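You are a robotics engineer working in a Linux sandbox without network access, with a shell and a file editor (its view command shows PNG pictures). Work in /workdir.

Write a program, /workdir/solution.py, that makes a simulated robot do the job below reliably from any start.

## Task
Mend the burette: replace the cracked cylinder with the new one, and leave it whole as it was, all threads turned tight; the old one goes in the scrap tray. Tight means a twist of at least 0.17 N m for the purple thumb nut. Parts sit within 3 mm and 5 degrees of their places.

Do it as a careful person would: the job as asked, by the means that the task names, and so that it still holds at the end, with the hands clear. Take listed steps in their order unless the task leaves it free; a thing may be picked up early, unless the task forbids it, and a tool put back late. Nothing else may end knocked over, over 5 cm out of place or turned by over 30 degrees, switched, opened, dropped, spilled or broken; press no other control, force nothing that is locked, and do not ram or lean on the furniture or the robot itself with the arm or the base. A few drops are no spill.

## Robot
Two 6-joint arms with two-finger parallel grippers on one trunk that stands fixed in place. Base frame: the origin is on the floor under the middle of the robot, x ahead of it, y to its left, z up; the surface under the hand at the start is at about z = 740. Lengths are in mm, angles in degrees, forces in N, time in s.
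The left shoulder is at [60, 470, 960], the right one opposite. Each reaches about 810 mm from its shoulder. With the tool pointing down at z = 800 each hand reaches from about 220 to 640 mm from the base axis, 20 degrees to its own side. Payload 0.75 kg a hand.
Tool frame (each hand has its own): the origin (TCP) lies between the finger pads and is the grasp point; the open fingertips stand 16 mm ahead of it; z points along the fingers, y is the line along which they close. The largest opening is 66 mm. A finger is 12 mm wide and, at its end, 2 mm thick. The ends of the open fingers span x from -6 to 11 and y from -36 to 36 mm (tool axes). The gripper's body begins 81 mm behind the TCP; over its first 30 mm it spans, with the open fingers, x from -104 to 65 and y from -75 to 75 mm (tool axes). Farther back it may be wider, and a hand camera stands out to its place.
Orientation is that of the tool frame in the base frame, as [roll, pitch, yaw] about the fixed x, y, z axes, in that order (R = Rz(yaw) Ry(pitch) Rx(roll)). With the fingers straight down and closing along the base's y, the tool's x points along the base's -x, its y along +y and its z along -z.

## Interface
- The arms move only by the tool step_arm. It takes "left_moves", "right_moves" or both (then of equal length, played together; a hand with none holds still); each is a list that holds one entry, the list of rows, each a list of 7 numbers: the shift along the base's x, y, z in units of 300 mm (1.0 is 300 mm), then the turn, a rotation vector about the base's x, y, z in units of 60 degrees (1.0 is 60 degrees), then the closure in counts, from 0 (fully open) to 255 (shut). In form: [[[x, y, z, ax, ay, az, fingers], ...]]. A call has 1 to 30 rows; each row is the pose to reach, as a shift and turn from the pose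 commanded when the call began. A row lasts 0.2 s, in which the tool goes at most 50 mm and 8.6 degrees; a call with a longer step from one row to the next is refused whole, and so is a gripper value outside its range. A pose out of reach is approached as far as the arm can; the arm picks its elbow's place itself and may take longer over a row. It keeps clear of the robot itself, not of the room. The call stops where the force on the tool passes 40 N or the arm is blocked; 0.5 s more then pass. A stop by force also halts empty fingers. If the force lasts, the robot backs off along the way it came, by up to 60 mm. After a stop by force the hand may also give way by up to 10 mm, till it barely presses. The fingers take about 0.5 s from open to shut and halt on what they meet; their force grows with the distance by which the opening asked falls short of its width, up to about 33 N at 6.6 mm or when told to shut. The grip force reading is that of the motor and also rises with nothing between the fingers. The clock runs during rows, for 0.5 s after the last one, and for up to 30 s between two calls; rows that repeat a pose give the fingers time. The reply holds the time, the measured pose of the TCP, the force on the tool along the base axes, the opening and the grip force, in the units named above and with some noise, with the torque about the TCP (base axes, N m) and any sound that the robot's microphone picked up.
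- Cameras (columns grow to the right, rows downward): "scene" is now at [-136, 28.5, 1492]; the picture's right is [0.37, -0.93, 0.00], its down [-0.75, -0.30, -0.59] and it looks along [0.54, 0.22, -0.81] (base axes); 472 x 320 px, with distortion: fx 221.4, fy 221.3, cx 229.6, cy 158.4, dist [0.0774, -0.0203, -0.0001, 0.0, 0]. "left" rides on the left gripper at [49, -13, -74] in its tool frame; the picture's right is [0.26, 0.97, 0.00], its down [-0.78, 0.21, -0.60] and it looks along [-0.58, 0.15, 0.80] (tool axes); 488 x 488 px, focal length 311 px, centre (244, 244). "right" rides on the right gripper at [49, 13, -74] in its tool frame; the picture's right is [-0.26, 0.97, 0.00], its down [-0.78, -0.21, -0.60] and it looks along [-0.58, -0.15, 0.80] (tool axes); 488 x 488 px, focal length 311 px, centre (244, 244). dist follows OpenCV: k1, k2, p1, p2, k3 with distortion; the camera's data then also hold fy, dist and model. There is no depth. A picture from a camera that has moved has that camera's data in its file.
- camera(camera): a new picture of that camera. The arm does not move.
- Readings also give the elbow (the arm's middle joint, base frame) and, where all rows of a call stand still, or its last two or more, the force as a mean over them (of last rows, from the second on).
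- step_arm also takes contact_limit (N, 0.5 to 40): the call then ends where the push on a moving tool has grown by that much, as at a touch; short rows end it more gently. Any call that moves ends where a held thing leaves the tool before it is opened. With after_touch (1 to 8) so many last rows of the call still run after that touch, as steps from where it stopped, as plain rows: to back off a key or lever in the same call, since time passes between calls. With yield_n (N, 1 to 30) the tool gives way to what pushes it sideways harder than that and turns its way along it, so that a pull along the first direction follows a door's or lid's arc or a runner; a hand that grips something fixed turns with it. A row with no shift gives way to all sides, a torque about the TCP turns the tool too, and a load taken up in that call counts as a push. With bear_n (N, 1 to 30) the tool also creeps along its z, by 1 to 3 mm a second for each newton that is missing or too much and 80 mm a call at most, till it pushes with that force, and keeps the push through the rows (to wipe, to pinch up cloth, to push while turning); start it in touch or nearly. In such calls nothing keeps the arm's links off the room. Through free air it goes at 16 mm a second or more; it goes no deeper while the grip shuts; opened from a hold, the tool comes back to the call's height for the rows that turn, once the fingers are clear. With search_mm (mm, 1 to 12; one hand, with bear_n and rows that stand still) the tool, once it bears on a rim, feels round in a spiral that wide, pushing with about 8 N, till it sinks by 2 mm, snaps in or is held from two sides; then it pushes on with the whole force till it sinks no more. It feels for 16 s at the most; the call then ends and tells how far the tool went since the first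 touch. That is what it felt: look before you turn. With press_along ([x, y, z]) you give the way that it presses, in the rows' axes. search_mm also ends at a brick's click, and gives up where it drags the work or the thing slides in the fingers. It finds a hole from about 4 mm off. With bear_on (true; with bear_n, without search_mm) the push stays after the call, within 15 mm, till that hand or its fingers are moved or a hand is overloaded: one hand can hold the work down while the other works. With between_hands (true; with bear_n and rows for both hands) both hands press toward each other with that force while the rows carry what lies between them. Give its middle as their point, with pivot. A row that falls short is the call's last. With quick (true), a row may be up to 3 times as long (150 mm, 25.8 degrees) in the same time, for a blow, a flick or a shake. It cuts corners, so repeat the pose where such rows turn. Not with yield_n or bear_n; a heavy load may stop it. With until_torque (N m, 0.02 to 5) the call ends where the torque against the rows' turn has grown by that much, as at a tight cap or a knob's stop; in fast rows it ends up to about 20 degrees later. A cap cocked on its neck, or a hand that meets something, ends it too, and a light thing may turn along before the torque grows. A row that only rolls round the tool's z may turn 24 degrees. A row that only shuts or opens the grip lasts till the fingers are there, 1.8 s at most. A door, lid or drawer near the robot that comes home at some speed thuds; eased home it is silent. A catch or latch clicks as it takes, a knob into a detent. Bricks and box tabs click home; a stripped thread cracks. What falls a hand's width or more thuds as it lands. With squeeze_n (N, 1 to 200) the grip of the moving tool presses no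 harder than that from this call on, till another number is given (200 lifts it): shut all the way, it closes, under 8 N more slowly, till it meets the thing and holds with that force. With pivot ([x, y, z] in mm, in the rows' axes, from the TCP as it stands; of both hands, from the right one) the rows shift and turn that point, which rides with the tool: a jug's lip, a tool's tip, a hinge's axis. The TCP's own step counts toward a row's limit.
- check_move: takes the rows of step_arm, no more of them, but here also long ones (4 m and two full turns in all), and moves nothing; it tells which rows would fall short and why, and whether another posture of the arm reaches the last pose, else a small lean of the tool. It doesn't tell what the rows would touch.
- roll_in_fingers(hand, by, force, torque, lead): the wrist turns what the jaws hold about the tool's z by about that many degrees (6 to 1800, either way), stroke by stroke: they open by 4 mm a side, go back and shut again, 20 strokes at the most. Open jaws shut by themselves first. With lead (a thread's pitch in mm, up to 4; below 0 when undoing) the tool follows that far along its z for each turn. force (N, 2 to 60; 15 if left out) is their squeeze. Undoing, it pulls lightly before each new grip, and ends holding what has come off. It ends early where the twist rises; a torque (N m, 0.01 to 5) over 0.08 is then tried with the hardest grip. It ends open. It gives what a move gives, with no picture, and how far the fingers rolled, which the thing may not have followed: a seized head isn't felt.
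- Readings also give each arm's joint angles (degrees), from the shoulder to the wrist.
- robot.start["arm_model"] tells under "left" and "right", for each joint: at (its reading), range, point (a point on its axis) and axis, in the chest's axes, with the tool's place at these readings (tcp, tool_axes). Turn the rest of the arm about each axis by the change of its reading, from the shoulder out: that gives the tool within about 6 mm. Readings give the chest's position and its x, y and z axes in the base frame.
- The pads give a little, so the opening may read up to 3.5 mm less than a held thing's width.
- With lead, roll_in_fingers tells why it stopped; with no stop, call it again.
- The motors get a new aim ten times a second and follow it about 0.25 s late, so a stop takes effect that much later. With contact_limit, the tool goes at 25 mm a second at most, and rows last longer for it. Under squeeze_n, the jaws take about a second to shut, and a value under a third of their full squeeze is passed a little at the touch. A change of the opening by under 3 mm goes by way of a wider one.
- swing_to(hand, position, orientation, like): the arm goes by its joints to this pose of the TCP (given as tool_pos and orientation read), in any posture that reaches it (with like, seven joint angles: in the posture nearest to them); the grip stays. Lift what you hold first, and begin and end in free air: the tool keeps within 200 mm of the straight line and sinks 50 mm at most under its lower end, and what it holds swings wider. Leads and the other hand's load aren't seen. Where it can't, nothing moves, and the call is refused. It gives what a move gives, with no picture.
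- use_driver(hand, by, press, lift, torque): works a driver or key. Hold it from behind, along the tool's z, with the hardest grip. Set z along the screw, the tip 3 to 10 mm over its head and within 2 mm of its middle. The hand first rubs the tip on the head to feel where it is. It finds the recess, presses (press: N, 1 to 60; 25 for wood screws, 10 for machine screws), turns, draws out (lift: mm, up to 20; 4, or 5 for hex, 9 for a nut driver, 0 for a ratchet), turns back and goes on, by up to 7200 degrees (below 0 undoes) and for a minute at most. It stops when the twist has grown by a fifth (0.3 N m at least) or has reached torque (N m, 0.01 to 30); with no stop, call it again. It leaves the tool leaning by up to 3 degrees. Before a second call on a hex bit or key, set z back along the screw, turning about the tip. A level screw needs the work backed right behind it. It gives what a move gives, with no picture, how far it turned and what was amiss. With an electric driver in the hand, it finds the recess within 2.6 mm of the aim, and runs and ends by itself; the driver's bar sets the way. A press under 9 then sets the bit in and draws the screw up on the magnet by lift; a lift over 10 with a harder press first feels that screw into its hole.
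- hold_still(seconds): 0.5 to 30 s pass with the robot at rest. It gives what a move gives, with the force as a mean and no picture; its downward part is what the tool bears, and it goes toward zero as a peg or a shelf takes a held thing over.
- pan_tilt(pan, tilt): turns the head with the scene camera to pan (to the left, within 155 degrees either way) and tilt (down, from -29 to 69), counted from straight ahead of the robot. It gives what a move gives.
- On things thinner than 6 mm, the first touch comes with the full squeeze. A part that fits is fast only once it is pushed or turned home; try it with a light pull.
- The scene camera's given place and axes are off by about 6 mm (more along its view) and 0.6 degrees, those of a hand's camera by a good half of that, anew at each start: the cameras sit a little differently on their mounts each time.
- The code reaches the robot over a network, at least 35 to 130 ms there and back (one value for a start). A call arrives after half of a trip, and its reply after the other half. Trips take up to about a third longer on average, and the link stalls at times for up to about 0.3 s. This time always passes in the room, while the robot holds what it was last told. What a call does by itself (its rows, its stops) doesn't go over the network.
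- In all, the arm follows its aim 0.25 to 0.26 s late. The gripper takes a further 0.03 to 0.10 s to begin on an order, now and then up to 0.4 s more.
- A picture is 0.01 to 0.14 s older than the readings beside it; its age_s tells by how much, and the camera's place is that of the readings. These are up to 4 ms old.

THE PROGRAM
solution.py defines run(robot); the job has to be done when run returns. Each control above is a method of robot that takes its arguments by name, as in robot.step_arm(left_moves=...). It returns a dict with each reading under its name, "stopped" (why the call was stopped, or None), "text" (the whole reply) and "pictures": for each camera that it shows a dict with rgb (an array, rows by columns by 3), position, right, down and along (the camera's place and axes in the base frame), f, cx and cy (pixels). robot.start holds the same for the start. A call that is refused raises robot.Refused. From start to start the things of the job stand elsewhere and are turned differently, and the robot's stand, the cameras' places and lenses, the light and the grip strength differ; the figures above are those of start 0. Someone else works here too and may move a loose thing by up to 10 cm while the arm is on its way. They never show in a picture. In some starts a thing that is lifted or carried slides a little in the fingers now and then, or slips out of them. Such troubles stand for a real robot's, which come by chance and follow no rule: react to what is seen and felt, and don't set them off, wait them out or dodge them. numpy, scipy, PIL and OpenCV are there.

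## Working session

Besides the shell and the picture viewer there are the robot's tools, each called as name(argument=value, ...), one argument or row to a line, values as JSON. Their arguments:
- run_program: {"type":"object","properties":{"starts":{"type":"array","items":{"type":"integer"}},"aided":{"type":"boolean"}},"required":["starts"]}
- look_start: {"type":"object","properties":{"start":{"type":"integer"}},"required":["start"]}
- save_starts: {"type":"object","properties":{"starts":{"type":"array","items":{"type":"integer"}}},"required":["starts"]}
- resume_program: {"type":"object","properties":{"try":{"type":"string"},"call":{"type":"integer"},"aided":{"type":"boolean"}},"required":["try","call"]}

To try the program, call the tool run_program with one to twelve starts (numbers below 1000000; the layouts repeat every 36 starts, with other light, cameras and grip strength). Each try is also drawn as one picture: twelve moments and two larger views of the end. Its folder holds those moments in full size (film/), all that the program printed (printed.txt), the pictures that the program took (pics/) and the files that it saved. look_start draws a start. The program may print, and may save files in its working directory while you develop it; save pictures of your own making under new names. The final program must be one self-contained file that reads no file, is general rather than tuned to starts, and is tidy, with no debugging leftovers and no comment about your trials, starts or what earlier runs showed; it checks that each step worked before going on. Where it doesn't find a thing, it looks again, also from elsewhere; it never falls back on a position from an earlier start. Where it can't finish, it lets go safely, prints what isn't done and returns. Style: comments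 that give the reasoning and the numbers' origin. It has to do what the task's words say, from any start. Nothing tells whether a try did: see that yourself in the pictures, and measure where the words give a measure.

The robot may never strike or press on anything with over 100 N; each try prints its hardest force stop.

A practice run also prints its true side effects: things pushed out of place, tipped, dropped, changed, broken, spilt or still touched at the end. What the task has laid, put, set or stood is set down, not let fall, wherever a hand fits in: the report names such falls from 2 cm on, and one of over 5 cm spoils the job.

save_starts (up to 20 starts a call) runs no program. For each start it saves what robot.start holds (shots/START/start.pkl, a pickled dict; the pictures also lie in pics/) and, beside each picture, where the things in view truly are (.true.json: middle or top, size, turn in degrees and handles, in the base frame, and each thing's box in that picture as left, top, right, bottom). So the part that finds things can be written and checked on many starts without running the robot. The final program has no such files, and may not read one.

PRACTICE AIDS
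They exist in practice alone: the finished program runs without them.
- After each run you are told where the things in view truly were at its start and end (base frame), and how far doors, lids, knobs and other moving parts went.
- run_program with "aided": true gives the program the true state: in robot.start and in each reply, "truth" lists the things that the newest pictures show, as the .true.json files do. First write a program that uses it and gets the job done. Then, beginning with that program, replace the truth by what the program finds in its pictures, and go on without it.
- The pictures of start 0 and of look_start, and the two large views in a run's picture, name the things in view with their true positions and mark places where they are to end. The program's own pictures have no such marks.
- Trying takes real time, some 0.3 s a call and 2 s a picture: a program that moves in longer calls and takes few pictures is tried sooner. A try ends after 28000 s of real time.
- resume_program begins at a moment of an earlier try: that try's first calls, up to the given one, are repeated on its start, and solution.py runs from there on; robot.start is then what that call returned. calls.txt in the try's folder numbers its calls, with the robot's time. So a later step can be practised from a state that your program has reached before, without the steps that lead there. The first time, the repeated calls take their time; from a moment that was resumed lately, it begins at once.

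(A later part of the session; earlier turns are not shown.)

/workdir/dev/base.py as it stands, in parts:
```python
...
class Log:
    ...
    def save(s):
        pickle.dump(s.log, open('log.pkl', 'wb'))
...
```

```bash
cd /workdir; ls runs/040_start6004/pics | grep png | tail -12; ls runs/040_start6004/pics | grep -c png; sed -n 430,860p solution.py
```

```text
373_left.png
376_left.png
379_left.png
381_left.png
385_left.png
388_left.png
392_left.png
395_left.png
398_left.png
402_left.png
428_left.png
443_left.png
119

        def outline(six):
            points, across, step = self.outline([(shape, moving(six) @ frame) for shape, frame in bodies], others)
            return apply(inv(moving(six)), points), across, step

        def settle(six, points, across, found, weight, tolerance):
            def misses(six):
                return ((self.project(apply(moving(six), points)) - found) * across).sum(1)
            for _ in range(4):
                miss = misses(six)
                slopes = np.column_stack([misses(six + 0.01 * axis) - miss for axis in np.eye(6)]) / 0.01
                weighted = slopes.T * weight / (1 + (miss / tolerance) ** 2)
                covariance = inv(weighted @ slopes + inv(spread))
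                six = six - covariance @ (weighted @ miss + inv(spread) @ six)
            return six, covariance, misses(six)

        six = np.zeros(6)
        points, across, step = outline(six)
        if len(points) < 12:
            return six, spread, 0, 0
        pixels = self.project(points)
        found = pixels + self.best_shift(pixels, across, step, reach)[0]
        six = settle(six, points, across, found, self.sees(found), np.inf)[0]
        for reaches in ((8, 6), (5, 3), (2, 1.5))[int(reach <= 20):]:
            points, across, step = outline(six)
            if len(points) < 12:
                return six, spread, 0, 0
            for near in reaches:
                found, weight = self.edges(self.project(apply(moving(six), points)), across, step, near)
                six, covariance, miss = settle(six, points, across, found, weight, near / 3)
        points = apply(moving(six), points)
        good = (weight > 0) & (abs(miss) < np.maximum(1, 0.5 * self.focal / norm(points - self.camera[:3, 3], axis=1)))
        return six, covariance, good.sum() / max(1, self.sees(self.project(points)).sum()), good.sum()

    def find_scale(self, foot, others):
        """The likeliest bearing of the scale on a cylinder in this pose, and how well the ink agrees (1 at best)."""
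        angle, height = grid(range(360), np.arange(9, 58, 0.5)).T
        outward = np.c_[np.cos(np.radians(angle)), np.sin(np.radians(angle)), 0 * angle]
        points = apply(foot, TUBE_RADIUS * outward + height[:, None] * (0, 0, 1))
        rays, pixels = points - self.camera[:3, 3], self.project(points)
        near_side = (unit(rays[:, :2]) * (outward @ foot[:2, :3].T)).sum(1) < -0.3
        seen = near_side & self.sees(pixels) & (self.trace(others, rays)[0] > 1)
        ink = sum((first <= wrap(angle)) * (wrap(angle) <= last) * (abs(height - level) <= thick / 2) / thick ** 0.5
                  for first, last, level, thick in SCALE)

        def streaks(values):
            """The unrolled wall less its local mean up and down: what shows through the glass is mostly upright."""
            wall = cv2.GaussianBlur(values.reshape(360, -1).astype(float), (5, 1), 1)
            return wall - cv2.blur(wall, (13, 1))

        seen, ink = seen.reshape(360, -1), streaks(ink)
        dark = np.clip(-streaks(self.sample(self.colour, pixels)[:, 0]), -0.1, 0.1) * seen
        inked = abs(ink).sum(1, keepdims=True) > 0
        scores = [(wall * ink).sum() / norm(ink) / np.hypot(norm(wall * inked), 0.5)
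                  for wall in (np.roll(dark, -degrees, 0) for degrees in range(360))]
        return np.argmax(scores), max(scores)


# ---------------------------------------------------------------------------------------------
# The arms
# ---------------------------------------------------------------------------------------------

# Upper arm, forearm and wrist-to-TCP lengths, and the upper arm's crank, from the arm model.
LINKS = np.array([305.85, 300.0, 199.7])
CRANK = 11.23
LOWEST, HIGHEST = (-173, -102, CRANK + 7, -173, -103, -173), (173, 69, 175, 173, 124, 173)
# A joint stays put till its aim is this many degrees away (half the gap between slow sweeps up
# and down): its friction over its stiffness.
SLACK = np.array([0.15, 1.1, 0.44, 0.13, 0.2, 0.25])
# How far the true arm may differ from its readings: shift and turn of the whole arm, the joints'
# zeros, the give of shoulder and elbow under gravity, and the links' lengths.
ERROR_SPREAD = np.r_[15, 15, 6, 0.4, 0.4, 3, 2, 2, 2, 4, 4, 3, 0.6, 0.6, 2, 2, 2]
# With the elbow straighter than this, the joints' friction reads as a force near the 40 N stop.
LEAST_BEND = 26.0
OPEN = 66.0
FINGERTIP = 16.0
# A finger's outline as the hand camera sees it, in the tool frame with y counted from the pad:
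# far inner edge, tip, near outer edge, then its foot. Triangulated from pictures at three openings.
FINGER = np.array([(-28.2, 7.2, -55), (-2.2, 0, 16), (7.64, 0, 16), (7.64, 2.03, 16),
                   (17.3, 23.2, -32.5), (17.3, 60, -32.5), (-28.2, 60, -55)])


def finger(gap, side):
    return (FINGER + (0, gap / 2, 0)) * (1, side, 1)


class Arm:
    """One arm, moved in true coordinates.

    The readings are off by millimetres and degrees, so a Kalman filter learns their errors from
    every look at the burette. Friction is overcome by aiming each joint past its goal by its slack.
    """

    def __init__(self, robot, readings, side):
        self.robot, self.readings, self.side = robot, readings, side
        self.mirror = -1 if side == "left" else 1
        self.shoulder = np.array([60.0, -470.0 * self.mirror, 960.0])
        self.home = shift(290, -400 * self.mirror, 1040) @ DOWN  # out of the other arm's way and the scene camera's
        self.forget_errors()
        self.mount = inv(self.read_pose()) @ View(robot.start["pictures"][side]).camera
        self.bias, self.slack = np.zeros(6), SLACK.copy()
        self.asked_gap = OPEN
        self.forget_aim()

    # -- kinematics

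    def forward(self, joints, links=LINKS):
        waist, shoulder, elbow, twist, wrist, roll = joints
        return (pose(self.shoulder) @ turn("z", self.mirror * waist) @ turn("y", shoulder + CRANK) @ shift(z=links[0])
                @ turn("y", elbow - CRANK) @ shift(z=links[1]) @ turn("z", self.mirror * twist) @ turn("y", wrist)
                @ turn("z", self.mirror * roll) @ shift(z=links[2]))

    def backward(self, tool, links=LINKS):
        """Joint angles for a pose, elbow up; the arm is left straight where it can't reach."""
        upper, fore, hand = links
        wrist = apply(tool, (0, 0, -hand)) - self.shoulder
        bend = np.arccos(np.clip((wrist @ wrist - upper ** 2 - fore ** 2) / (2 * upper * fore), -1, 1))
        slant = np.arctan2(norm(wrist[:2]), wrist[2]) - np.arctan2(fore * np.sin(bend), upper + fore * np.cos(bend))
        slant, bend = np.degrees([slant, bend])
        rest = inv(turn("z", bearing(wrist)) @ turn("y", slant + bend)) @ tool
        return np.array([self.mirror * bearing(wrist), slant - CRANK, bend + CRANK, self.mirror * bearing(rest[:, 2]),
                         tilt(rest), self.mirror * bearing(rest[2] * (-1, 1, 0, 0))])

    @staticmethod
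    def leverage(joints):
        """How level upper arm, forearm and hand lie: their weights' pull goes with it."""
        return np.sin(np.radians([joints[1] + CRANK, joints[1] + joints[2], joints[1] + joints[2] + joints[4]]))

    def sag(self, joints):
        """How far the joints hang below their aims; fitted to readings all over the workspace."""
        upper, fore, hand = self.leverage(joints)
        return self.bias + (0, 1.2 * upper + 0.25 * (fore + hand), 0.5 * fore, 0, 0.4 * hand, 0)

    def joint_errors(self, joints, errors):
        upper, fore, _ = self.leverage(joints)
        return errors[6:12] + (0, errors[12] * upper, errors[13] * fore, 0, 0, 0)

    @staticmethod
    def stand(errors):
        """The error of the whole arm's place, with its turn about the middle of the workspace."""
        middle = shift(450, 0, 800)
        return middle @ from_six(errors[:6]) @ inv(middle)

    def true_pose(self, joints, errors):
        return self.stand(errors) @ self.forward(joints + self.joint_errors(joints, errors), LINKS + errors[14:17])

    def overreach(self, tool):
        """By how many mm the wrist would lie too far from the shoulder; below 0 where the pose is in reach."""
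        upper, fore, hand = LINKS + self.errors[14:17]
        bend = LEAST_BEND + self.errors[8] + self.errors[13]
        return (norm(apply(tool, (0, 0, -hand)) - apply(self.stand(self.errors), self.shoulder))
                - (upper + fore) * np.cos(np.radians(bend / 2)))

    def within_reach(self, tool, pivot=(0, 0, 10)):
        """The pose, leant outward about a point of the tool frame as little as it takes to reach it."""
        point = apply(tool, pivot)
        for _ in range(8):
            excess = self.overreach(tool)
            if excess < 0.05:
                break
            lever = apply(tool, (0, 0, -LINKS[2])) - point
            lean = unit(np.cross(lever, self.shoulder - point)) * min(np.degrees(excess / norm(lever)), 15)
            tool = pose(point) @ from_six(np.r_[0, 0, 0, lean]) @ pose(-point) @ tool
        return tool

    def solve(self, tool):
        """The readings at which the tool truly has this pose, or the nearest one in reach."""
        tool = inv(self.stand(self.errors)) @ self.within_reach(tool)
        true = joints = self.backward(tool, LINKS + self.errors[14:17])
        for _ in range(2):
            joints = true - self.joint_errors(joints, self.errors)
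        return joints

    def facing(self, point):
        """An upright frame at the point with its x away from the shoulder: there the wrist needs no roll."""
        return pose(point) @ turn("z", bearing(point - self.shoulder))

    def surface(self, gap):
        """Points on the fingers, and on the gripper's body and the camera, both made 6 mm larger than they are."""
        along, across, outward, side = grid(np.linspace(0, 1, 13), np.linspace(0, 1, 4), (0, 0.5, 1), (-1, 1)).T
        fingers = np.c_[-4 - 34 * along + (13 + 52 * along) * across, side * (gap / 2 + (2.5 + 40 * along) * outward),
                        FINGERTIP - 97 * along]
        body = grid(np.linspace(-110, 71, 13), np.linspace(-81, 81, 12), [-75])
        camera = grid(np.linspace(-36, 36, 7), np.linspace(-29, 29, 6), (-30, -10, 10))
        return np.vstack([fingers, body, apply(self.mount, camera)])

    # -- readings

    def call(self, control, **arguments):
        try:
            reply = getattr(self.robot, control)(**arguments)
        except self.robot.Refused as refusal:
            self.forget_aim()
            raise Trouble(f"{control} was refused: {refusal}") from refusal
        self.readings.update(reply)
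        return reply

    def read_pose(self):
        rotation = Rotation.from_euler("xyz", self.readings[self.side + "_orientation"], degrees=True)
        return pose(self.readings[self.side + "_tool_pos"], rotation.as_matrix())

    @property
    def joints(self):
        """From the pose, which is read more finely than the angles, unless the elbow is too straight for that."""
        read = np.delete(self.readings[self.side + "_joint angles"], 2)
        return self.backward(self.read_pose()) if read[2] > CRANK + 6 and read[4] > 5 else read

    @property
    def tool(self):
        return self.true_pose(self.joints, self.errors)

    @property
    def gap(self):
        return self.readings[self.side + "_finger_gap"]

    # -- the hand camera

    def look(self):
        view = View(self.call("camera", camera=self.side)["pictures"][self.side], self.tool @ self.mount)
        for side in (-1, 1):
            outline = view.project(finger(self.gap, side), self.mount).astype(np.int32)
            cv2.fillPoly(view.open, [outline], 0)
            cv2.polylines(view.open, [outline], True, 0, 11)
        return view

    def calibrate_camera(self):
        """Find how the camera sits on the hand from the fingers' edges at two openings."""
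        shots = []
        for gap in (20, OPEN):
            self.grip(gap)
            view = View(self.call("camera", camera=self.side)["pictures"][self.side], self.mount)
            points, across = [], []
            for side, (first, count) in itertools.product((-1, 1), ((0, 50), (1, 16), (3, 40))):
                start, end = finger(self.gap, side)[first:first + 2]
                points.append(start + np.linspace(0.12, 0.88, count)[:, None] * (end - start))
                across.append(np.tile(unit(view.project(end) - view.project(start))[::-1] * (side, -side), (count, 1)))
            shots.append((view, np.vstack(points), np.vstack(across)))
        firmness = np.diag(1 / np.array([3, 3, 3, 0.35, 0.35, 0.35]) ** 2) * 0.3
        six = np.zeros(6)
        for reach in (30, 20, 12, 6, 3, 2):
            found = [view.edges(view.project(points, self.mount @ from_six(six)), across,
                                np.tile((0.65, 0, 0), (len(points), 1)), reach) for view, points, across in shots]
            weight = np.concatenate([weight for _, weight in found])

            def misses(six):
                return np.concatenate([((view.project(points, self.mount @ from_six(six)) - pixels) * across).sum(1)
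                                       for (view, points, across), (pixels, _) in zip(shots, found)])
            for _ in range(5):
                miss = misses(six)
                slopes = np.column_stack([misses(six + 0.01 * axis) - miss for axis in np.eye(6)]) / 0.01
                weighted = slopes.T * weight / (1 + (4 * miss / reach) ** 2)
                six -= inv(weighted @ slopes + firmness) @ (weighted @ miss + firmness @ six)
        share = ((abs(miss) < 0.8) & (weight > 0)).mean()
        if share > 0.55:
            self.mount = self.mount @ from_six(six)
        return share > 0.55

    def forget_errors(self):
        self.errors, self.doubt = np.zeros(len(ERROR_SPREAD)), np.diag(ERROR_SPREAD ** 2)

    def locate(self, view, bodies, others=()):
        """Correct the arm's errors by where the fixed bodies show in the view. Tells whether they did."""
        joints, tool = self.joints, self.tool
        slopes = np.column_stack([to_six(inv(tool) @ self.true_pose(joints, self.errors + 0.01 * axis))
                                  for axis in np.eye(len(self.errors))]) / 0.01
        spread = slopes @ self.doubt @ slopes.T + np.diag(np.array([0.1, 0.1, 0.1, 0.05, 0.05, 0.05]) ** 2)
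        reach = np.clip(22 * np.sqrt(np.trace(spread[3:, 3:])), 12, 110)
        # Points along one edge err alike, so the picture counts a fifth against what is known.
        six, covariance, share, count = view.fit(bodies, tool, spread / 5, others, reach)
        if share < 0.6 or count < (40 if reach < 15 else 60):
            return False
        gain = self.doubt @ slopes.T @ inv(spread)
        self.doubt -= gain @ (spread - 5 * covariance) @ gain.T
        seen = tool @ inv(from_six(six))
        self.errors += gain @ to_six(inv(tool) @ seen)
        if norm(six[3:]) > 1:  # too large a step to be linear
            self.errors += gain @ to_six(inv(self.tool) @ seen)
        view.camera = seen @ self.mount
        return True

    # -- moving

    def forget_aim(self):
        """The rows count from the pose last commanded, which isn't told: guess it from the readings."""
        self.aim = self.forward(self.joints - self.sag(self.joints))
        self.lag_doubt = np.diag(np.r_[3, 3, 6, 0.4, 0.4, 0.4, 0.1 + 0.2 * SLACK, 0.03 + 0.15 * SLACK] ** 2)

    def aim_for(self, joints, ways=0):
        """The aim that brings the joints to these angles, going these ways (+1, -1, or 0 for at rest)."""
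        return joints - self.sag(joints) + self.slack * ways

    def split(self, start, end):
        """Poses from some joint angles to others, a row apart: 50 mm and 8.6 degrees at most, or 24 for a mere roll."""
        widest = 23.7 if abs(end - start)[:5].max() < 1e-5 else 8.5
        for count in itertools.count(int(abs(end - start)[5] / 23.7) + 1):
            poses = [self.forward(joints) for joints in np.linspace(start, end, count + 1)]
            steps = (to_six(inv(one) @ other) for one, other in zip(poses, poses[1:]))
            if all(norm(step[:3]) < 40 and norm(step[3:]) < widest for step in steps):
                return poses[1:]

    def row(self, end, closure):
        """A row of step_arm: shift and turn from the pose last commanded, in units of 300 mm and 60 degrees."""
        return [*((end - self.aim)[:3, 3] / 300).tolist(), *(to_six(end @ inv(self.aim))[3:] / 60).tolist(), closure]

    def send(self, steps):
        """Command (joint aims, opening) steps, split into short enough rows. Gives why it stopped, if it did."""
        poses, closures, last = [], [], self.backward(self.aim)
        for aim, self.asked_gap in steps:
            aim = np.clip(aim, LOWEST, HIGHEST)
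            rows = self.split(last, aim)
            poses += rows
            closures += [float(np.clip(255 * (1 - self.asked_gap / 65.5), 0, 255))] * len(rows)
            last = aim
        for first in range(0, len(poses), 30):
            rows = [self.row(*step) for step in zip(poses[first:first + 30], closures[first:first + 30])]
            reply = self.call("step_arm", **{self.side + "_moves": [rows]})
            self.aim = poses[first + len(rows) - 1]
            if reply["stopped"]:
                self.forget_aim()
                return reply["stopped"]
        return None

    def grip(self, gap):
        """Ask for this opening; the fingers press with 5 N for each mm that they can't close."""
        return self.send([(self.backward(self.aim), gap)] * 2)

    def follow(self, path, free=True, before=()):
        """Lead the joints along a path; free tells that nothing hinders them, so their lag can be learnt."""
        start = self.joints
        ways = np.clip(np.diff([start, *path], axis=0) * len(path) / 0.06, -1, 1) ** 3
        # First take up the slack, and at the end let it go again: a joint left under strain creeps.
        goals = [np.r_[start[:5], path[0][5]] if before else start, *path, path[-1], path[-1]]
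        ways = [ways[0], *ways, ways[-1], 0]
        stopped = self.send([*before, *((self.aim_for(goal, way), before[-1][1] if before else self.asked_gap)
                                        for goal, way in zip(goals, ways))])
        travel = abs(self.joints - start)
        # What the error model leaves out grows with the way gone: about 0.3 mm in 10 degrees.
        self.doubt[:6, :6] += np.diag(np.repeat([0.1, 0.02], 3) ** 2) * (0.5 + travel[:5].max() + travel[5] / 100)
        if free and not stopped:
            self.learn_lag(self.joints - path[-1], ways[-2], travel[:5].max())
        if stopped:
            raise Trouble(f"the {self.side} arm was stopped: {stopped}")

    def learn_lag(self, miss, ways, travel):
        """A miss comes from a wrong idea of the aim, of a joint's sag or of its slack: a Kalman filter splits it."""
        def shifted(six):
            return pose(six[:3]) @ self.aim @ from_six(np.r_[0, 0, 0, six[3:]])

        aim = self.backward(self.aim)
        slopes = np.column_stack([self.backward(shifted(0.01 * axis)) - aim for axis in np.eye(6)]) / 0.01
        mix = np.c_[slopes, np.eye(6), -np.diag(ways)]
        # Each call lands about 0.35 mm and 0.13 degrees off by chance; a joint not led anywhere tells little.
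        chance = slopes * np.repeat([0.35, 0.13], 3) ** 2 @ slopes.T
        chance += np.diag((0.06 + self.slack * (1 - abs(ways))) ** 2)
        self.lag_doubt += np.diag(np.r_[np.zeros(6), 0.002 * SLACK, 0.0002 * SLACK]) * (0.5 + travel)
        gain = self.lag_doubt @ mix.T @ inv(mix @ self.lag_doubt @ mix.T + chance)
        self.lag_doubt -= gain @ mix @ self.lag_doubt
        change = gain @ miss
        self.aim, self.bias = shifted(change[:6]), self.bias + change[6:12]
        self.slack = np.clip(self.slack + change[12:], 0.3 * SLACK, 1.7 * SLACK)

    def line(self, start, end, speed=25):
        """Joint angles along the straight way between two true poses, at speed mm a row (5 rows a second)."""
        step = to_six(inv(start) @ end)
        rows = int(max(norm(step[:3]) / speed, norm(step[3:]) / 6)) + 1
        return [self.solve(between(start, end, (k + 1) / rows)) for k in range(rows)]

    def move(self, goal, speed=25, free=True):
        self.follow(self.line(self.tool, goal, speed), free)

    def settle(self, goal, within=0.7):
        """Move, and correct till the readings are that near the goal."""
        goal = self.within_reach(goal)
        for moves in range(6):
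            miss = to_six(inv(self.tool) @ goal)
            if norm(miss[:3] * (1, 1, 0.6)) < within and norm(miss[3:]) < within:
                break
            if moves >= 3 and norm(miss[:3]) > 12:  # more than friction leaves even at full stretch
                raise Trouble(f"something is in the {self.side} hand's way")
            self.move(goal)

    def straining(self, lift):
        """The aim at which the tool strains upward by that many mm, or downward.

        The shoulder does it alone: the friction of a nearly straight elbow would read as a large force.
        """
        aim = self.aim_for(self.joints)
        aim[1] -= np.degrees(lift / norm((self.tool[:3, 3] - self.shoulder)[:2])) + np.sign(lift) * self.slack[1]
        return aim

    def stroke(self, roll, gap, lift):
        """Grip, strain up or down, and roll the wrist to this angle."""
        strained = self.straining(lift)
        self.send([(self.backward(self.aim), gap), (strained, gap), (np.r_[strained[:5], roll], gap)])

    def release(self, gap):
        """Stop straining, or the hand would jump, and open to this gap."""
        rest = self.aim_for(self.joints)
        self.send([(rest, self.asked_gap), *[(rest, gap)] * 3])

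    def wind_back(self, roll, gap, goal):
        """Stop straining, open, roll the wrist to this angle, and come to the goal's place and lean."""
        rest = self.aim_for(self.joints)
        self.follow([np.r_[self.solve(goal)[:5], roll]],
                    before=[(rest, self.asked_gap), (rest, gap), (np.r_[rest[:5], roll], gap)])


# ---------------------------------------------------------------------------------------------
# The bench: what stands where, looking at it, and moving about without touching it
# ---------------------------------------------------------------------------------------------

ROOM = 12.0                        # kept free around a travelling hand, which trails by up to 10 mm
HEADROOM = TABLE + TUBE_HEIGHT     # a travelling hand takes this for the table: a cylinder may be put anywhere
SEATED = 2.2                       # a part that is seen less high than this over its seat is on it; the task allows 3
SPINS = [turn("z", degrees) for degrees in range(0, 360, 15)]


def spread(shift_x, shift_y, shift_z, turn_x=0.01, turn_y=0.01, turn_z=0.01):
    return np.diag(np.array([shift_x, shift_y, shift_z, turn_x, turn_y, turn_z]) ** 2)


class Part:
    """A thing that can be moved, with the pose in which it was last seen.

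    The fingers close on its width at the height `waist`, which lies `depth` ahead of the TCP. It
    comes free `entry` above its seat on the burette.
    """

    def __init__(self, name, shape, seat=None, entry=0, width=0, waist=0, depth=0, is_round=False):
        self.name, self.shape, self.frame, self.seat, self.entry = name, shape, seat, seat, entry
        self.width, self.waist, self.depth, self.is_round = width, waist, depth, is_round
```

```bash
cd /workdir; ls runs/040_start6004/pics | grep png | tr '\n' ' '; python3 - <<'E'
from PIL import Image
import glob
fs=sorted(glob.glob('runs/040_start6004/pics/*.png'))
pick=[fs[i] for i in (58,64,68,72,78,84,-2,-1)]
W=Image.new('RGB',(4*400,800))
for k,f in enumerate(pick):
    W.paste(Image.open(f).resize((400,400)),(k%4*400,k//4*400))
W.save('/tmp/m.png'); print(pick)
E
```

```text
000_left.png 000_right.png 000_scene.png 005_scene.png 009_left.png 011_left.png 012_left.png 015_left.png 017_left.png 020_left.png 023_left.png 026_left.png 032_left.png 039_left.png 043_left.png 047_left.png 051_left.png 055_left.png 061_left.png 063_left.png 065_left.png 069_left.png 072_left.png 075_left.png 078_left.png 082_left.png 084_left.png 088_left.png 092_left.png 096_left.png 100_left.png 104_left.png 108_left.png 113_left.png 115_left.png 117_left.png 121_left.png 123_left.png 125_left.png 128_left.png 132_left.png 134_left.png 137_left.png 141_left.png 143_left.png 145_left.png 147_left.png 151_left.png 154_left.png 156_left.png 159_left.png 163_left.png 165_left.png 168_left.png 170_left.png 174_left.png 177_left.png 179_left.png 181_left.png 185_left.png 190_left.png 193_left.png 200_left.png 202_left.png 205_left.png 207_left.png 212_left.png 221_left.png 227_left.png 235_left.png 239_left.png 247_left.png 250_left.png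 252_left.png 255_left.png 258_left.png 263_left.png 264_left.png 266_left.png 268_left.png 271_left.png 274_left.png 276_left.png 280_left.png 284_left.png 287_left.png 288_left.png 290_left.png 292_left.png 295_left.png 298_left.png 301_left.png 306_left.png 309_left.png 313_left.png 316_left.png 319_left.png 323_left.png 344_left.png 355_left.png 358_left.png 360_left.png 362_left.png 365_left.png 367_left.png 368_left.png 371_left.png 373_left.png 376_left.png 379_left.png 381_left.png 385_left.png 388_left.png 392_left.png 395_left.png 398_left.png 402_left.png 428_left.png 443_left.png ['runs/040_start6004/pics/181_left.png', 'runs/040_start6004/pics/205_left.png', 'runs/040_start6004/pics/227_left.png', 'runs/040_start6004/pics/250_left.png', 'runs/040_start6004/pics/266_left.png', 'runs/040_start6004/pics/284_left.png', 'runs/040_start6004/pics/428_left.png', 'runs/040_start6004/pics/443_left.png']
```

View /tmp/m.png

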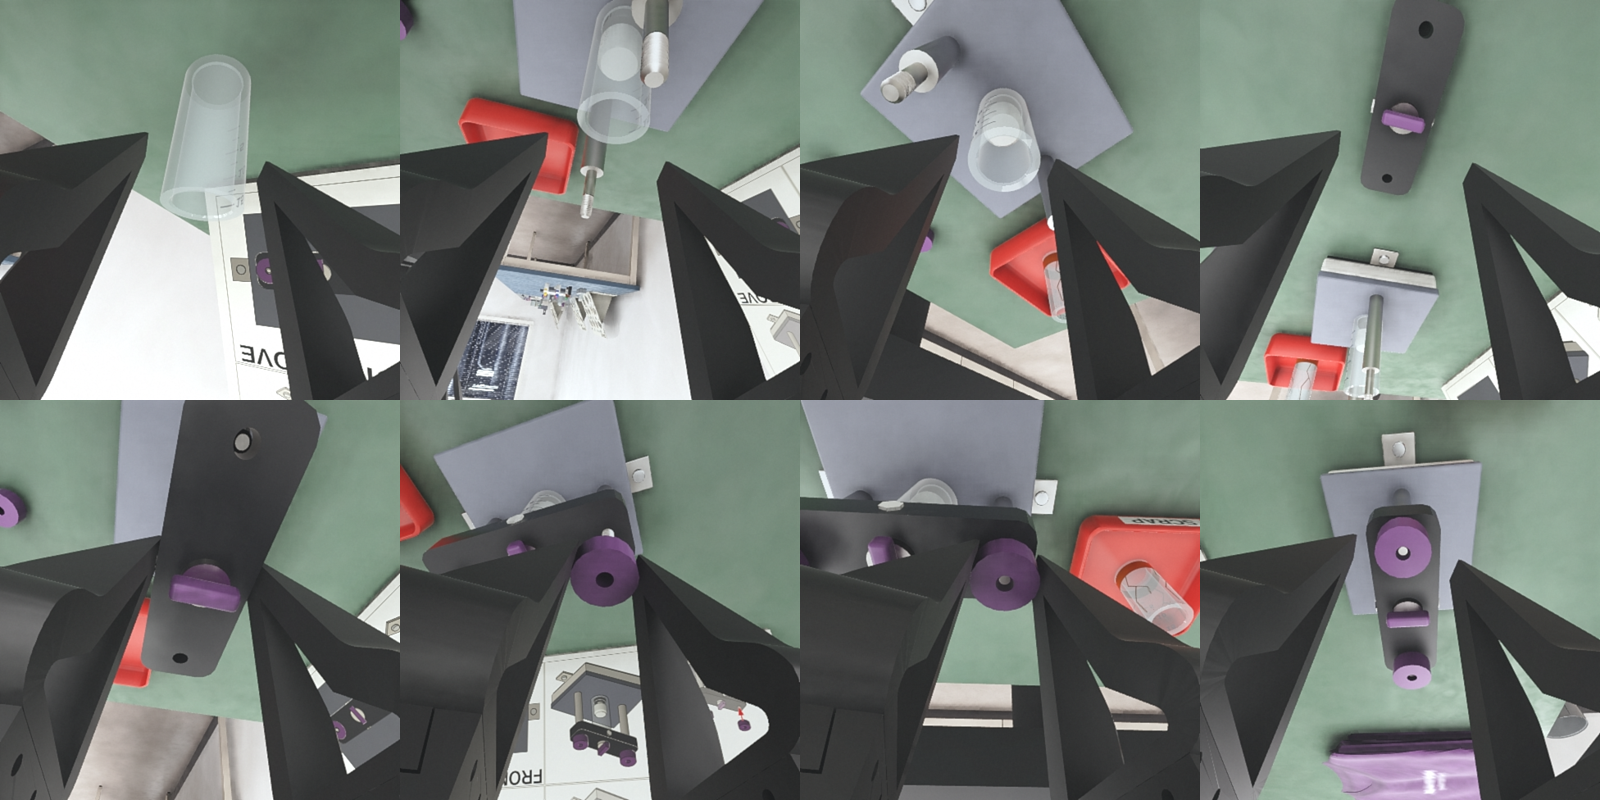

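```bash
cd /workdir; sed -n 860,1270p solution.py
```

```text
        self.width, self.waist, self.depth, self.is_round = width, waist, depth, is_round
        self.radius, self.middle = norm(corners(shape)[:, :2], axis=1).max(), shape[0].middle
        self.lost, self.fell = False, False  # it is no longer where it was seen; it has slipped from the fingers

    def resting(self, rotation):
        """The pose in which the part, turned like that, rests on the origin with its middle over it."""
        x, y, _ = apply(rotation, self.middle)
        return shift(-x, -y, -apply(rotation, corners(self.shape))[:, 2].min()) @ rotation

    def rests(self):
        """The ways in which it can stand or lie, about 15 degrees apart."""
        upright = [np.eye(4)] if self.is_round else [turn("z", degrees) for degrees in range(-90, 90, 15)]
        if not self.fell:
            fallen = []
        elif self.is_round:
            fallen = [DOWN, *(spin @ turn("y", 90) for spin in SPINS)]
        else:  # with one end on the deck or the tray's rim, the valve head slopes by 14 degrees
            fallen = [spin @ turn("x", slope) for spin in upright for slope in (-14, 14)]
        return [self.resting(rotation) for rotation in upright + fallen]

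    def reversed(self):
        """The pose that it would have end for end."""
        place = pose(np.r_[apply(self.frame, self.middle)[:2], apply(self.frame, corners(self.shape))[:, 2].min()])
        return place @ self.resting(pose(rotation=self.frame[:3, :3]) @ DOWN)

    def alike(self, frame, is_goal=True):
        """The poses that are as good as this one. A part that is to be left to tip over may point any way."""
        if not self.is_round:
            return [frame]
        if is_goal and is_tipping(frame):
            middle = pose(apply(frame, self.middle))
            return [middle @ yaw @ inv(middle) @ frame @ spin for yaw in SPINS for spin in SPINS[::12]]
        return [frame @ spin for spin in SPINS]

    def grip(self, lean=0, yaw=0):
        """The tool's pose in the part's frame; it leans about the line along which the fingers close."""
        return shift(z=self.waist) @ turn("z", yaw) @ turn("y", -lean) @ DOWN @ shift(z=-self.depth)

    def grips(self, lean, frame):
        """The grips with this lean, each with how far it is off the usual spot: a fall may leave no room there."""
        if self.is_round:
            offsets = np.arange(0, self.waist, 18) if tilt(frame) > 45 else [0]
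            return [(off, shift(z=-off) @ self.grip(lean)) for off in offsets]
        offsets = (0, -18, 18, -36, 36) if self.fell else [0]
        return [(abs(off), shift(y=off) @ self.grip(lean, yaw)) for off in offsets for yaw in (-90, 90)]

    def is_seated(self):
        return self.fitted(self.frame) and (self.frame - self.seat)[2, 3] < SEATED

    def fitted(self, frame):
        """Whether, in that pose, the part is on the piston or the studs."""
        if self.seat is None or tilt(frame) > 20:
            return False
        return norm((frame - self.seat)[:2, 3]) < 4 and -THREAD - 3 < (frame - self.seat)[2, 3] < self.entry


class Bench:
    def __init__(self, robot):
        self.readings = dict(robot.start)
        self.arms = [Arm(robot, self.readings, side) for side in ("left", "right")]
        self.arm, self.ready = None, set()    # the one arm that is over the table; those that know their errors
        self.held, self.in_hand = None, None  # the part in its fingers, and that part's pose in the tool frame
        self.misses = 0                       # looks in a row that did not make out the burette
        self.parts, self.fixtures = [], [PLATFORM]

    def bodies(self, *without):
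        if self.held:
            self.held.frame = self.arm.tool @ self.in_hand
        known = (part for part in self.parts if part.frame is not None and not (part.lost and part.fell))
        return [*self.fixtures, *((part.shape, part.frame) for part in known if part not in without)]

    # -- the scene camera

    def overview(self, pan):
        """A picture of the table from the head; the tilt puts the middle of the arms' reach in its middle."""
        self.arms[0].call("pan_tilt", pan=pan, tilt=52)
        view = View(self.arms[0].call("camera", camera="scene")["pictures"]["scene"])
        return view

    def survey(self):
        """Find the burette, which from now on defines the coordinates, and what stands around it."""
        for arm in self.arms:
            arm.move(arm.home, speed=40)
        for pan in (5, -15, 25):
            view = self.overview(pan)
            view.expect(self.fixtures)
            for frame in view.search(WHOLE_SHAPE, [turn("z", degrees) for degrees in range(-90, 90, 10)],
                                     grid(range(280, 650, 6), range(-400, 400, 6), [TABLE]))[:3]:
                six, _, share, _ = view.fit([(WHOLE_SHAPE, frame)], frame, spread(5, 5, 0.01, turn_z=6), reach=4)
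                if share > 0.6:
                    self.furnish(view, frame @ from_six(six))
                    return
        raise Trouble("the burette is not in sight")

    def furnish(self, view, burette):
        self.burette = burette
        self.fixtures = [(BASE_SHAPE, burette), PLATFORM, *self.leaflet(view)]
        self.nuts = [Part(f"{side} thumb nut", NUT_SHAPE, burette @ shift(0, y, NUT_SEAT + THREAD),
                          STUD_TOP - NUT_SEAT - THREAD, width=24, waist=9.5, depth=10.5, is_round=True)
                     for side, y in (("right", -STUD_Y), ("left", STUD_Y))]
        self.head = Part("valve head", HEAD_SHAPE, burette @ shift(z=SEAT), STUD_TOP - SEAT,
                         width=36, waist=9, depth=11)
        self.old, self.new = (Part(name, shape, burette @ shift(z=DECK), PISTON_TOP - DECK,
                                   width=30, waist=48, depth=8, is_round=True)
                              for name, shape in (("cracked cylinder", CRACKED_SHAPE), ("new cylinder", TUBE_SHAPE)))
        self.tray = Part("scrap tray", TRAY_SHAPE)
        self.new.frame = None
        for nut in self.nuts:
            nut.frame = nut.seat @ shift(z=-THREAD)
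        self.parts = [*self.nuts, self.head, self.old, self.new, self.tray]
        for part in (self.tray, self.new):
            part.frame = next(iter(self.candidates(view, part)), None)
            part.lost = part.frame is None or part is self.new  # from so far, glass is only a guess
        # A map of the table, 5 mm to the pixel.
        places = grid(range(150, 800, 5), range(-500, 600, 5), [TABLE])
        bare = likeness(view.sample(view.colour, view.project(places)), BARE) > 0.1
        bare = cv2.medianBlur(bare.reshape(130, -1).astype(np.uint8), 3)
        self.margins = 5 * cv2.distanceTransform(bare, cv2.DIST_L2, 5)

    def margin(self, points):
        """How far the bare table went on around these points when the job began."""
        return View.sample(self.margins, (points[:, 1::-1] - (-500, 150)) / 5)

    def leaflet(self, view):
        """The leaflet behind the burette, if there is one: its foot is a long line between table and white paper."""
        guesses = grid(range(60, 330, 5), range(-150, 151, 20), range(-36, 37, 2))
        x, y, angle = guesses.T[:, :, None]
        cos, sin = np.cos(np.radians(angle)), np.sin(np.radians(angle))
        green = np.minimum(1.5 * likeness(view.colour, BARE), 1).astype(np.float32)
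        paper = likeness(view.colour, WHITE[1]).astype(np.float32)

        def beside(image, behind, along=np.linspace(-205, 205, 24)):
            offsets = np.stack([x + behind * cos - along * sin, y + behind * sin + along * cos, 0 * x * along], -1)
            return view.sample(image, view.project(self.burette[:3, 3] + offsets))

        score = ((beside(green, -9) * (beside(paper, 9) - beside(green, 9))).mean(1)
                 - 0.15 * beside(paper, 15, np.array([-225, 225])).mean(1))
        x, y, angle = guesses[score.argmax()]
        return [(LEAFLET_SHAPE, pose(self.burette[:3, 3] + (x, y, 0)) @ turn("z", angle))] if score.max() > 0.25 else []

    # -- the hand camera

    def nearest(self, point):
        return min(self.arms, key=lambda arm: norm(point - arm.shoulder) - 10 * (arm is self.arm))

    def use(self, arm):
        """Let this arm take over the table. The first time, it learns its errors by looking at the burette."""
        if self.arm is not arm:
            self.withdraw()
            self.arm = arm
        if arm in self.ready:
            return
        looks, calibrated = 0, False
        for away, yaw in ((290, 0), (220, 60), (220, -60), (260, 20), (240, -40), (240, 45), (300, -15),
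                          (200, 30), (200, -30)):
            self.travel(self.vantage(apply(self.burette, (0, 0, 50)), away, yaw))
            calibrated = calibrated or arm.calibrate_camera()
            looks = looks + 1 if self.look().anchored else 0
            if looks == 3:
                self.ready.add(arm)
                return
            if not looks:  # the looks disagree, and the first may be the wrong one
                arm.forget_errors()
        raise Trouble(f"the {arm.side} hand's camera does not make out the burette")

    def withdraw(self):
        if self.arm:
            self.travel(self.arm.home)
            self.arm = None

    def vantage(self, point, away, yaw, lean=0):
        """A pose with the point that far from the camera, and in sight beyond the fingertips or beside their load."""
        camera = self.arm.mount[:3, 3]
        target = camera + away * unit(((10, 55 * self.arm.mirror, 60) if self.held else (-20, 0, 60)) - camera)
        tool = self.arm.facing(point) @ turn("z", yaw) @ turn("y", -lean) @ DOWN @ pose(-target)
        return self.above(self.arm.within_reach(tool, target))

    def look(self):
        """A picture from the working hand, whose place is then corrected by where the burette's base shows.

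        A seated head helps an arm that is still far off to the right fit, but sits too loosely for fine work.
        """
        view = self.arm.look()
        head = self.head
        helps = self.arm not in self.ready and head is not self.held and not head.lost and head.is_seated()
        base, *others = self.bodies(head) if helps else self.bodies()
        view.anchored = self.arm.locate(view, [base, (head.shape, head.seat)] if helps else [base], others)
        self.misses = 0 if view.anchored else self.misses + 1
        return view

    def measure(self, view, part, guesses, doubt=6, expected=True):
        """Fit the part to the picture from poses of which one may be good to `doubt` mm. Tells whether it is there."""
        fits = []
        for frame in guesses:
            middle = pose(apply(frame, part.middle))
            reach = np.clip(2.5 * doubt * view.focal / norm((middle - view.camera)[:3, 3]), 10, 45)
            # The height takes up the arm's error. What fell may be cocked.
            cocking = 5 if part.fell and frame[2, 2] > 0.7 and (part is self.head or frame[2, 3] > TABLE + 20) else 0.01
            turning = 0.01 if part.is_round and abs(frame[2, 2]) > 0.7 else doubt
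            play = spread(doubt, doubt, 2, cocking, cocking, turning)
            six, _, share, count = view.fit([(part.shape, frame)], middle, play, self.bodies(part), reach)
            # Where the part is not expected it takes more: a sliver of outline could be anything's. Of a long
            # outline less will do: from close by, a dark part's shadow blots out a whole side.
            enough = 16 if expected else np.clip(0.5 * len(view.outline([(part.shape, frame)])[0]), 16, 40)
            if share > (0.6 if expected else 0.7) - 0.15 * (count > 100) and count >= enough and abs(six[2]) < 6:
                # Against a guess speak the points that were missed, and having to lift the part off what it
                # rests on; a later one must be better by a tenth.
                worth = count * share ** 3 * (0.9 if fits else 1) - six[2] ** 2
                fits.append((worth, middle @ from_six(six) @ inv(middle) @ frame))
        if fits:
            part.frame, part.lost = max(fits, key=lambda fit: fit[0])[1], False
        return bool(fits)

    def candidates(self, view, part):
        """Poses in which the part may be showing: on the table, and after a fall also in the tray or on the burette."""
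        supports = [grid(range(220, 750, 4), range(-450, 550, 4), [TABLE])]
        if part.fell:
            tops = [(self.tray.frame, 40, 36, TRAY_FLOOR), (self.burette, 54, 62, DECK - 1),
                    (self.head.frame, 16, 56, NUT_SEAT - SEAT)]
            supports += [apply(frame, grid(range(-x, x + 1, 4), range(-y, y + 1, 4), [z]))
                         for frame, x, y, z in tops if frame is not part.frame]
        view.expect(self.bodies(part))
        return [frame for spots in supports for frame in view.search(part.shape, part.rests(), spots)]

    def in_tray(self, points):
        return (abs(apply(inv(self.tray.frame), points)) < (52, 47, 40)).all(-1)

    def spot(self, view, part):
        """Look for the part where it was, or on its seat if it fell, then all over the picture."""
        if part.frame is None:
            guesses = []
        elif not (part.lost and part.fell):
            guesses = [part.frame]
        else:
            guesses = [shift(z=z) @ part.seat for z in np.linspace(0, part.entry, 4)]
        if self.measure(view, part, guesses):
            return True
        before = part.frame
        if not self.measure(view, part, self.candidates(view, part), expected=False):
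            return False
        if part is self.new and tilt(part.frame) > 45:
            # Its ends look alike, but it topples away from where its foot lands, and then rolls without turning.
            way = before[:3, 2] if tilt(before) > 45 else apply(part.frame, part.middle) - before[:3, 3]
            if part.frame[:3, 2] @ np.r_[unit(way[:2]), 1] < 0:
                part.frame = part.reversed()
        return True

    def find(self, part):
        """Look for the part from several sides, first around its last place, then around the burette."""
        middles = [self.burette[:3, 3] + (x, y, 0) for x, y in ((0, -170), (0, 170), (-120, 0), (100, 0))]
        if part.frame is not None:
            middles.insert(0, np.r_[part.frame[:2, 3], TABLE])
        for middle, yaw in itertools.product(middles, (0, 60, -60)):
            if not self.held:
                near_enough = self.arm and self.arm.overreach(pose(middle) @ DOWN) < 150
                self.use(self.arm if near_enough else self.nearest(middle))
            self.travel(self.vantage(middle, 310, yaw))
            if not self.held and self.arm.asked_gap < OPEN:  # half shut, the fingers hide more
                self.arm.grip(OPEN)
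            if self.spot(self.look(), part):
                return
        raise Trouble(f"the {part.name} is nowhere to be seen")

    # -- moving about

    def clearance(self, tool):
        """How much room the working hand and its load have in that pose."""
        points = self.arm.surface(self.arm.gap)
        if self.held:
            points = np.vstack([points, apply(self.in_hand, surface(self.held.shape[0]))])
        points = apply(tool, points)
        return min(distance(points, self.bodies(self.held)).min(), points[:, 2].min() - HEADROOM)

    def above(self, tool):
        """The lowest pose straight over this one with room to travel."""
        for rise in range(0, 200, 4):
            if self.clearance(self.arm.within_reach(shift(z=rise) @ tool)) > ROOM + 1:
                return shift(z=rise) @ tool
        raise Trouble("there is no room for the hand")

    def travel(self, goal):
        """Go straight up, across by the joints as low as there is room, and straight down."""
        arm, start = self.arm, self.arm.tool
        for level in np.arange(min(start[2, 3], goal[2, 3]), TABLE + 400, 12):
            up, over = (shift(z=max(0, level - end[2, 3])) @ end for end in (start, goal))
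            first, last = arm.solve(up), arm.solve(over)
            across = np.linspace(first, last, int(norm((over - up)[:3, 3]) / 12 + abs(last - first)[3:].max() / 12) + 2)
            if all(self.clearance(arm.true_pose(joints, arm.errors)) > ROOM for joints in across):
                arm.follow([*arm.line(start, up), last, *arm.line(over, goal)])
                return
        raise Trouble("there is no free way for the hand")


# ---------------------------------------------------------------------------------------------
# The job
# ---------------------------------------------------------------------------------------------

SLIP_ON = 16.0   # the fingers open this much wider than a part
SQUEEZE = 5.0    # and ask for this much less: about 20 N, firm but no danger to glass
STROKE = 160.0   # the wrist rolls this far either way, 15 degrees short of its stops
TIGHT = 0.17     # N m, from the task
# Up to 0.15 N m of the twist that is read is friction in the wrist and on the valve head, and the
# fingers slip from about 0.47 N m on.
FULL_TWIST = TIGHT + 0.275


class Job(Bench):

    # -- choosing grips and places

    def strain(self, arm, part, frame, grip):
        """How awkward it is to hold the part in that pose with that grip; infinite where it won't do."""
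        tool = frame @ grip
        slant = 180 - tilt(tool)
        if slant > 50:
            return np.inf
        spare = -max(arm.overreach(tool), arm.overreach(shift(z=part.entry * part.fitted(frame) + 4) @ tool))
        if spare < -8:
            return np.inf
        _, shoulder, _, twist, wrist, roll = arm.solve(tool)
        if shoulder > 68 or abs(twist) > 100 or not 15 < wrist < 121 or abs(roll) > 155:
            return np.inf
        points = apply(tool, arm.surface(part.width + SLIP_ON))
        rooms = distance(points, self.bodies(part))
        room, height = rooms.min(), points[:, 2].min() - min(frame[2, 3], TABLE)
        if room < 0.5 or height < -part.width / 3:  # to spare the table, the grip may end up to that much higher
            return np.inf
        # A leaning gripper's body comes low, and goes on for 40 mm beyond these points: keep it off unknown things.
        low = points[(points[:, 2] < HEADROOM - ROOM) & (norm(points - tool[:3, 3], axis=1) > 75) & (rooms > 60)]
        cluttered = len(low) and self.margin(low).min() < 40
        return ((slant / 17) ** 2 + abs(roll) / 150 + 12 / room + (max(0, 20 - spare) / 8) ** 2
                + max(0, 2 - height) ** 2 + max(0, shoulder - 64) + 30 * cluttered)

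    def easiest(self, arm, part, frames, grip):
        """The least strain over these poses of the part, and the pose that has it."""
        strains = [self.strain(arm, part, frame, grip) for frame in frames]
        return min(strains), frames[np.argmin(strains)]

    def carry_plan(self, part, source, target):
        """The best way to take the part from source to target in one grip: cost, arm, grip, pose at the source."""
        best = np.inf, None, None, None
        for lean, arm in itertools.product(sorted(range(-174, 181, 6), key=abs), self.arms):
            slants = abs(abs(lean) - np.array([tilt(source), tilt(target)]))
            for off, grip in part.grips(lean, source):
                cost = 3 * (arm is not self.arm) + 2 * (lean < 0) + off * (1 if part.fitted(target) else 0.2)
                if slants.max() < 45 and cost + ((slants / 17) ** 2).sum() < best[0]:
                    strain, frame = self.easiest(arm, part, part.alike(source, False), grip)
                    if cost + strain < best[0]:
                        cost += strain + self.easiest(arm, part, part.alike(target), grip)[0]
                        best = min(best, (cost, arm, grip, frame), key=lambda plan: plan[0])
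        return best

    def free_places(self, part, arms):
        """A few places on the bare table for the part, best first: roomy, near the burette and in these arms' reach."""
        places = grid(range(150, 800, 15), range(-495, 600, 15), [TABLE])
        places = places[self.margin(places) > 25]
        room = np.minimum(self.margin(places) + 10, distance(places + (0, 0, 10), self.bodies(part))) - part.radius
        far = np.max([norm((places - arm.shoulder)[:, :2], axis=1) for arm in arms], axis=0)
        offsets = places - self.burette[:3, 3]
        costs = norm(offsets, axis=1) + np.maximum(offsets[:, 0], 0)
        costs += 3 * np.maximum(far - 550, 0) + np.maximum(60 - room, 0) ** 2 / 5
        if not part.is_round:  # it is gripped across, which takes room on the platform's side too
            costs += 6 * np.maximum(190 - distance(places, [PLATFORM]), 0)
        best = []
        for place in places[np.argsort(costs)]:
            if len(best) < 4 and all(norm(place - other) > 40 for other in best):
                best.append(place)
        return [pose(place, self.burette[:3, :3]) for place in best]

    def route(self, part, target):
        """The next carry toward the target (None for any free place): arm, grip, and poses at the source and the end.

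        A toppled part is first righted by quarter turns, whose last 10 degrees it does by its own
        weight. Where no single grip does well at both ends, the part is set down on the way.
        """
        lie, arm = 90 * round(tilt(part.frame) / 90), self.nearest(part.frame[:3, 3])
        targets = [target]
        if lie or target is None:
            targets = [place @ part.resting(turn("y", max(lie - 80, 0))) for place in self.free_places(part, [arm])[:2]]
        plans = [(*self.carry_plan(part, part.frame, target), target) for target in targets]
        if min(plan[0] for plan in plans) > (35 if lie else 14):
            places = self.free_places(part, [arm, self.nearest(targets[0][:3, 3])])
            for place, yaw in itertools.product(places, SPINS[::3] if lie else SPINS[:1]):
                place = place @ part.resting(yaw @ turn("y", lie))
                onward = self.carry_plan(part, place, targets[0])[0] + 5
                if onward < min(plan[0] for plan in plans) and (lie or norm((place - part.frame)[:3, 3]) > 30):
                    cost, *plan = self.carry_plan(part, part.frame, place)
                    plans.append((cost + onward, *plan, place))
        cost, *plan = min(plans, key=lambda plan: plan[0])
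        if cost == np.inf:
            if lie == 90:
                self.roll_free(part)
            part.lost = True
            raise Trouble(f"no grip on the {part.name} is free and in reach")
        return plan

    def place_for_held(self, target=None):
        """The target, if the part can be put there as it is held; else a free place, upright if it may be."""
        part, arm = self.held, self.arm
        places = [place @ part.resting(turn("y", degrees)) for degrees, place
                  in itertools.product((0, 10, 100, 170), self.free_places(part, [arm]))]
        for place in places if target is None else (target, *places):
            if self.easiest(arm, part, part.alike(place), inv(self.in_hand))[0] < np.inf:
                return place
        raise Trouble(f"the {part.name} can't be set down as it is held")

    # -- taking and putting

    def check_hold(self):
        """Make sure that the part is still between the fingers, and see how it sits there: it may slide."""
        part, arm = self.held, self.arm
```

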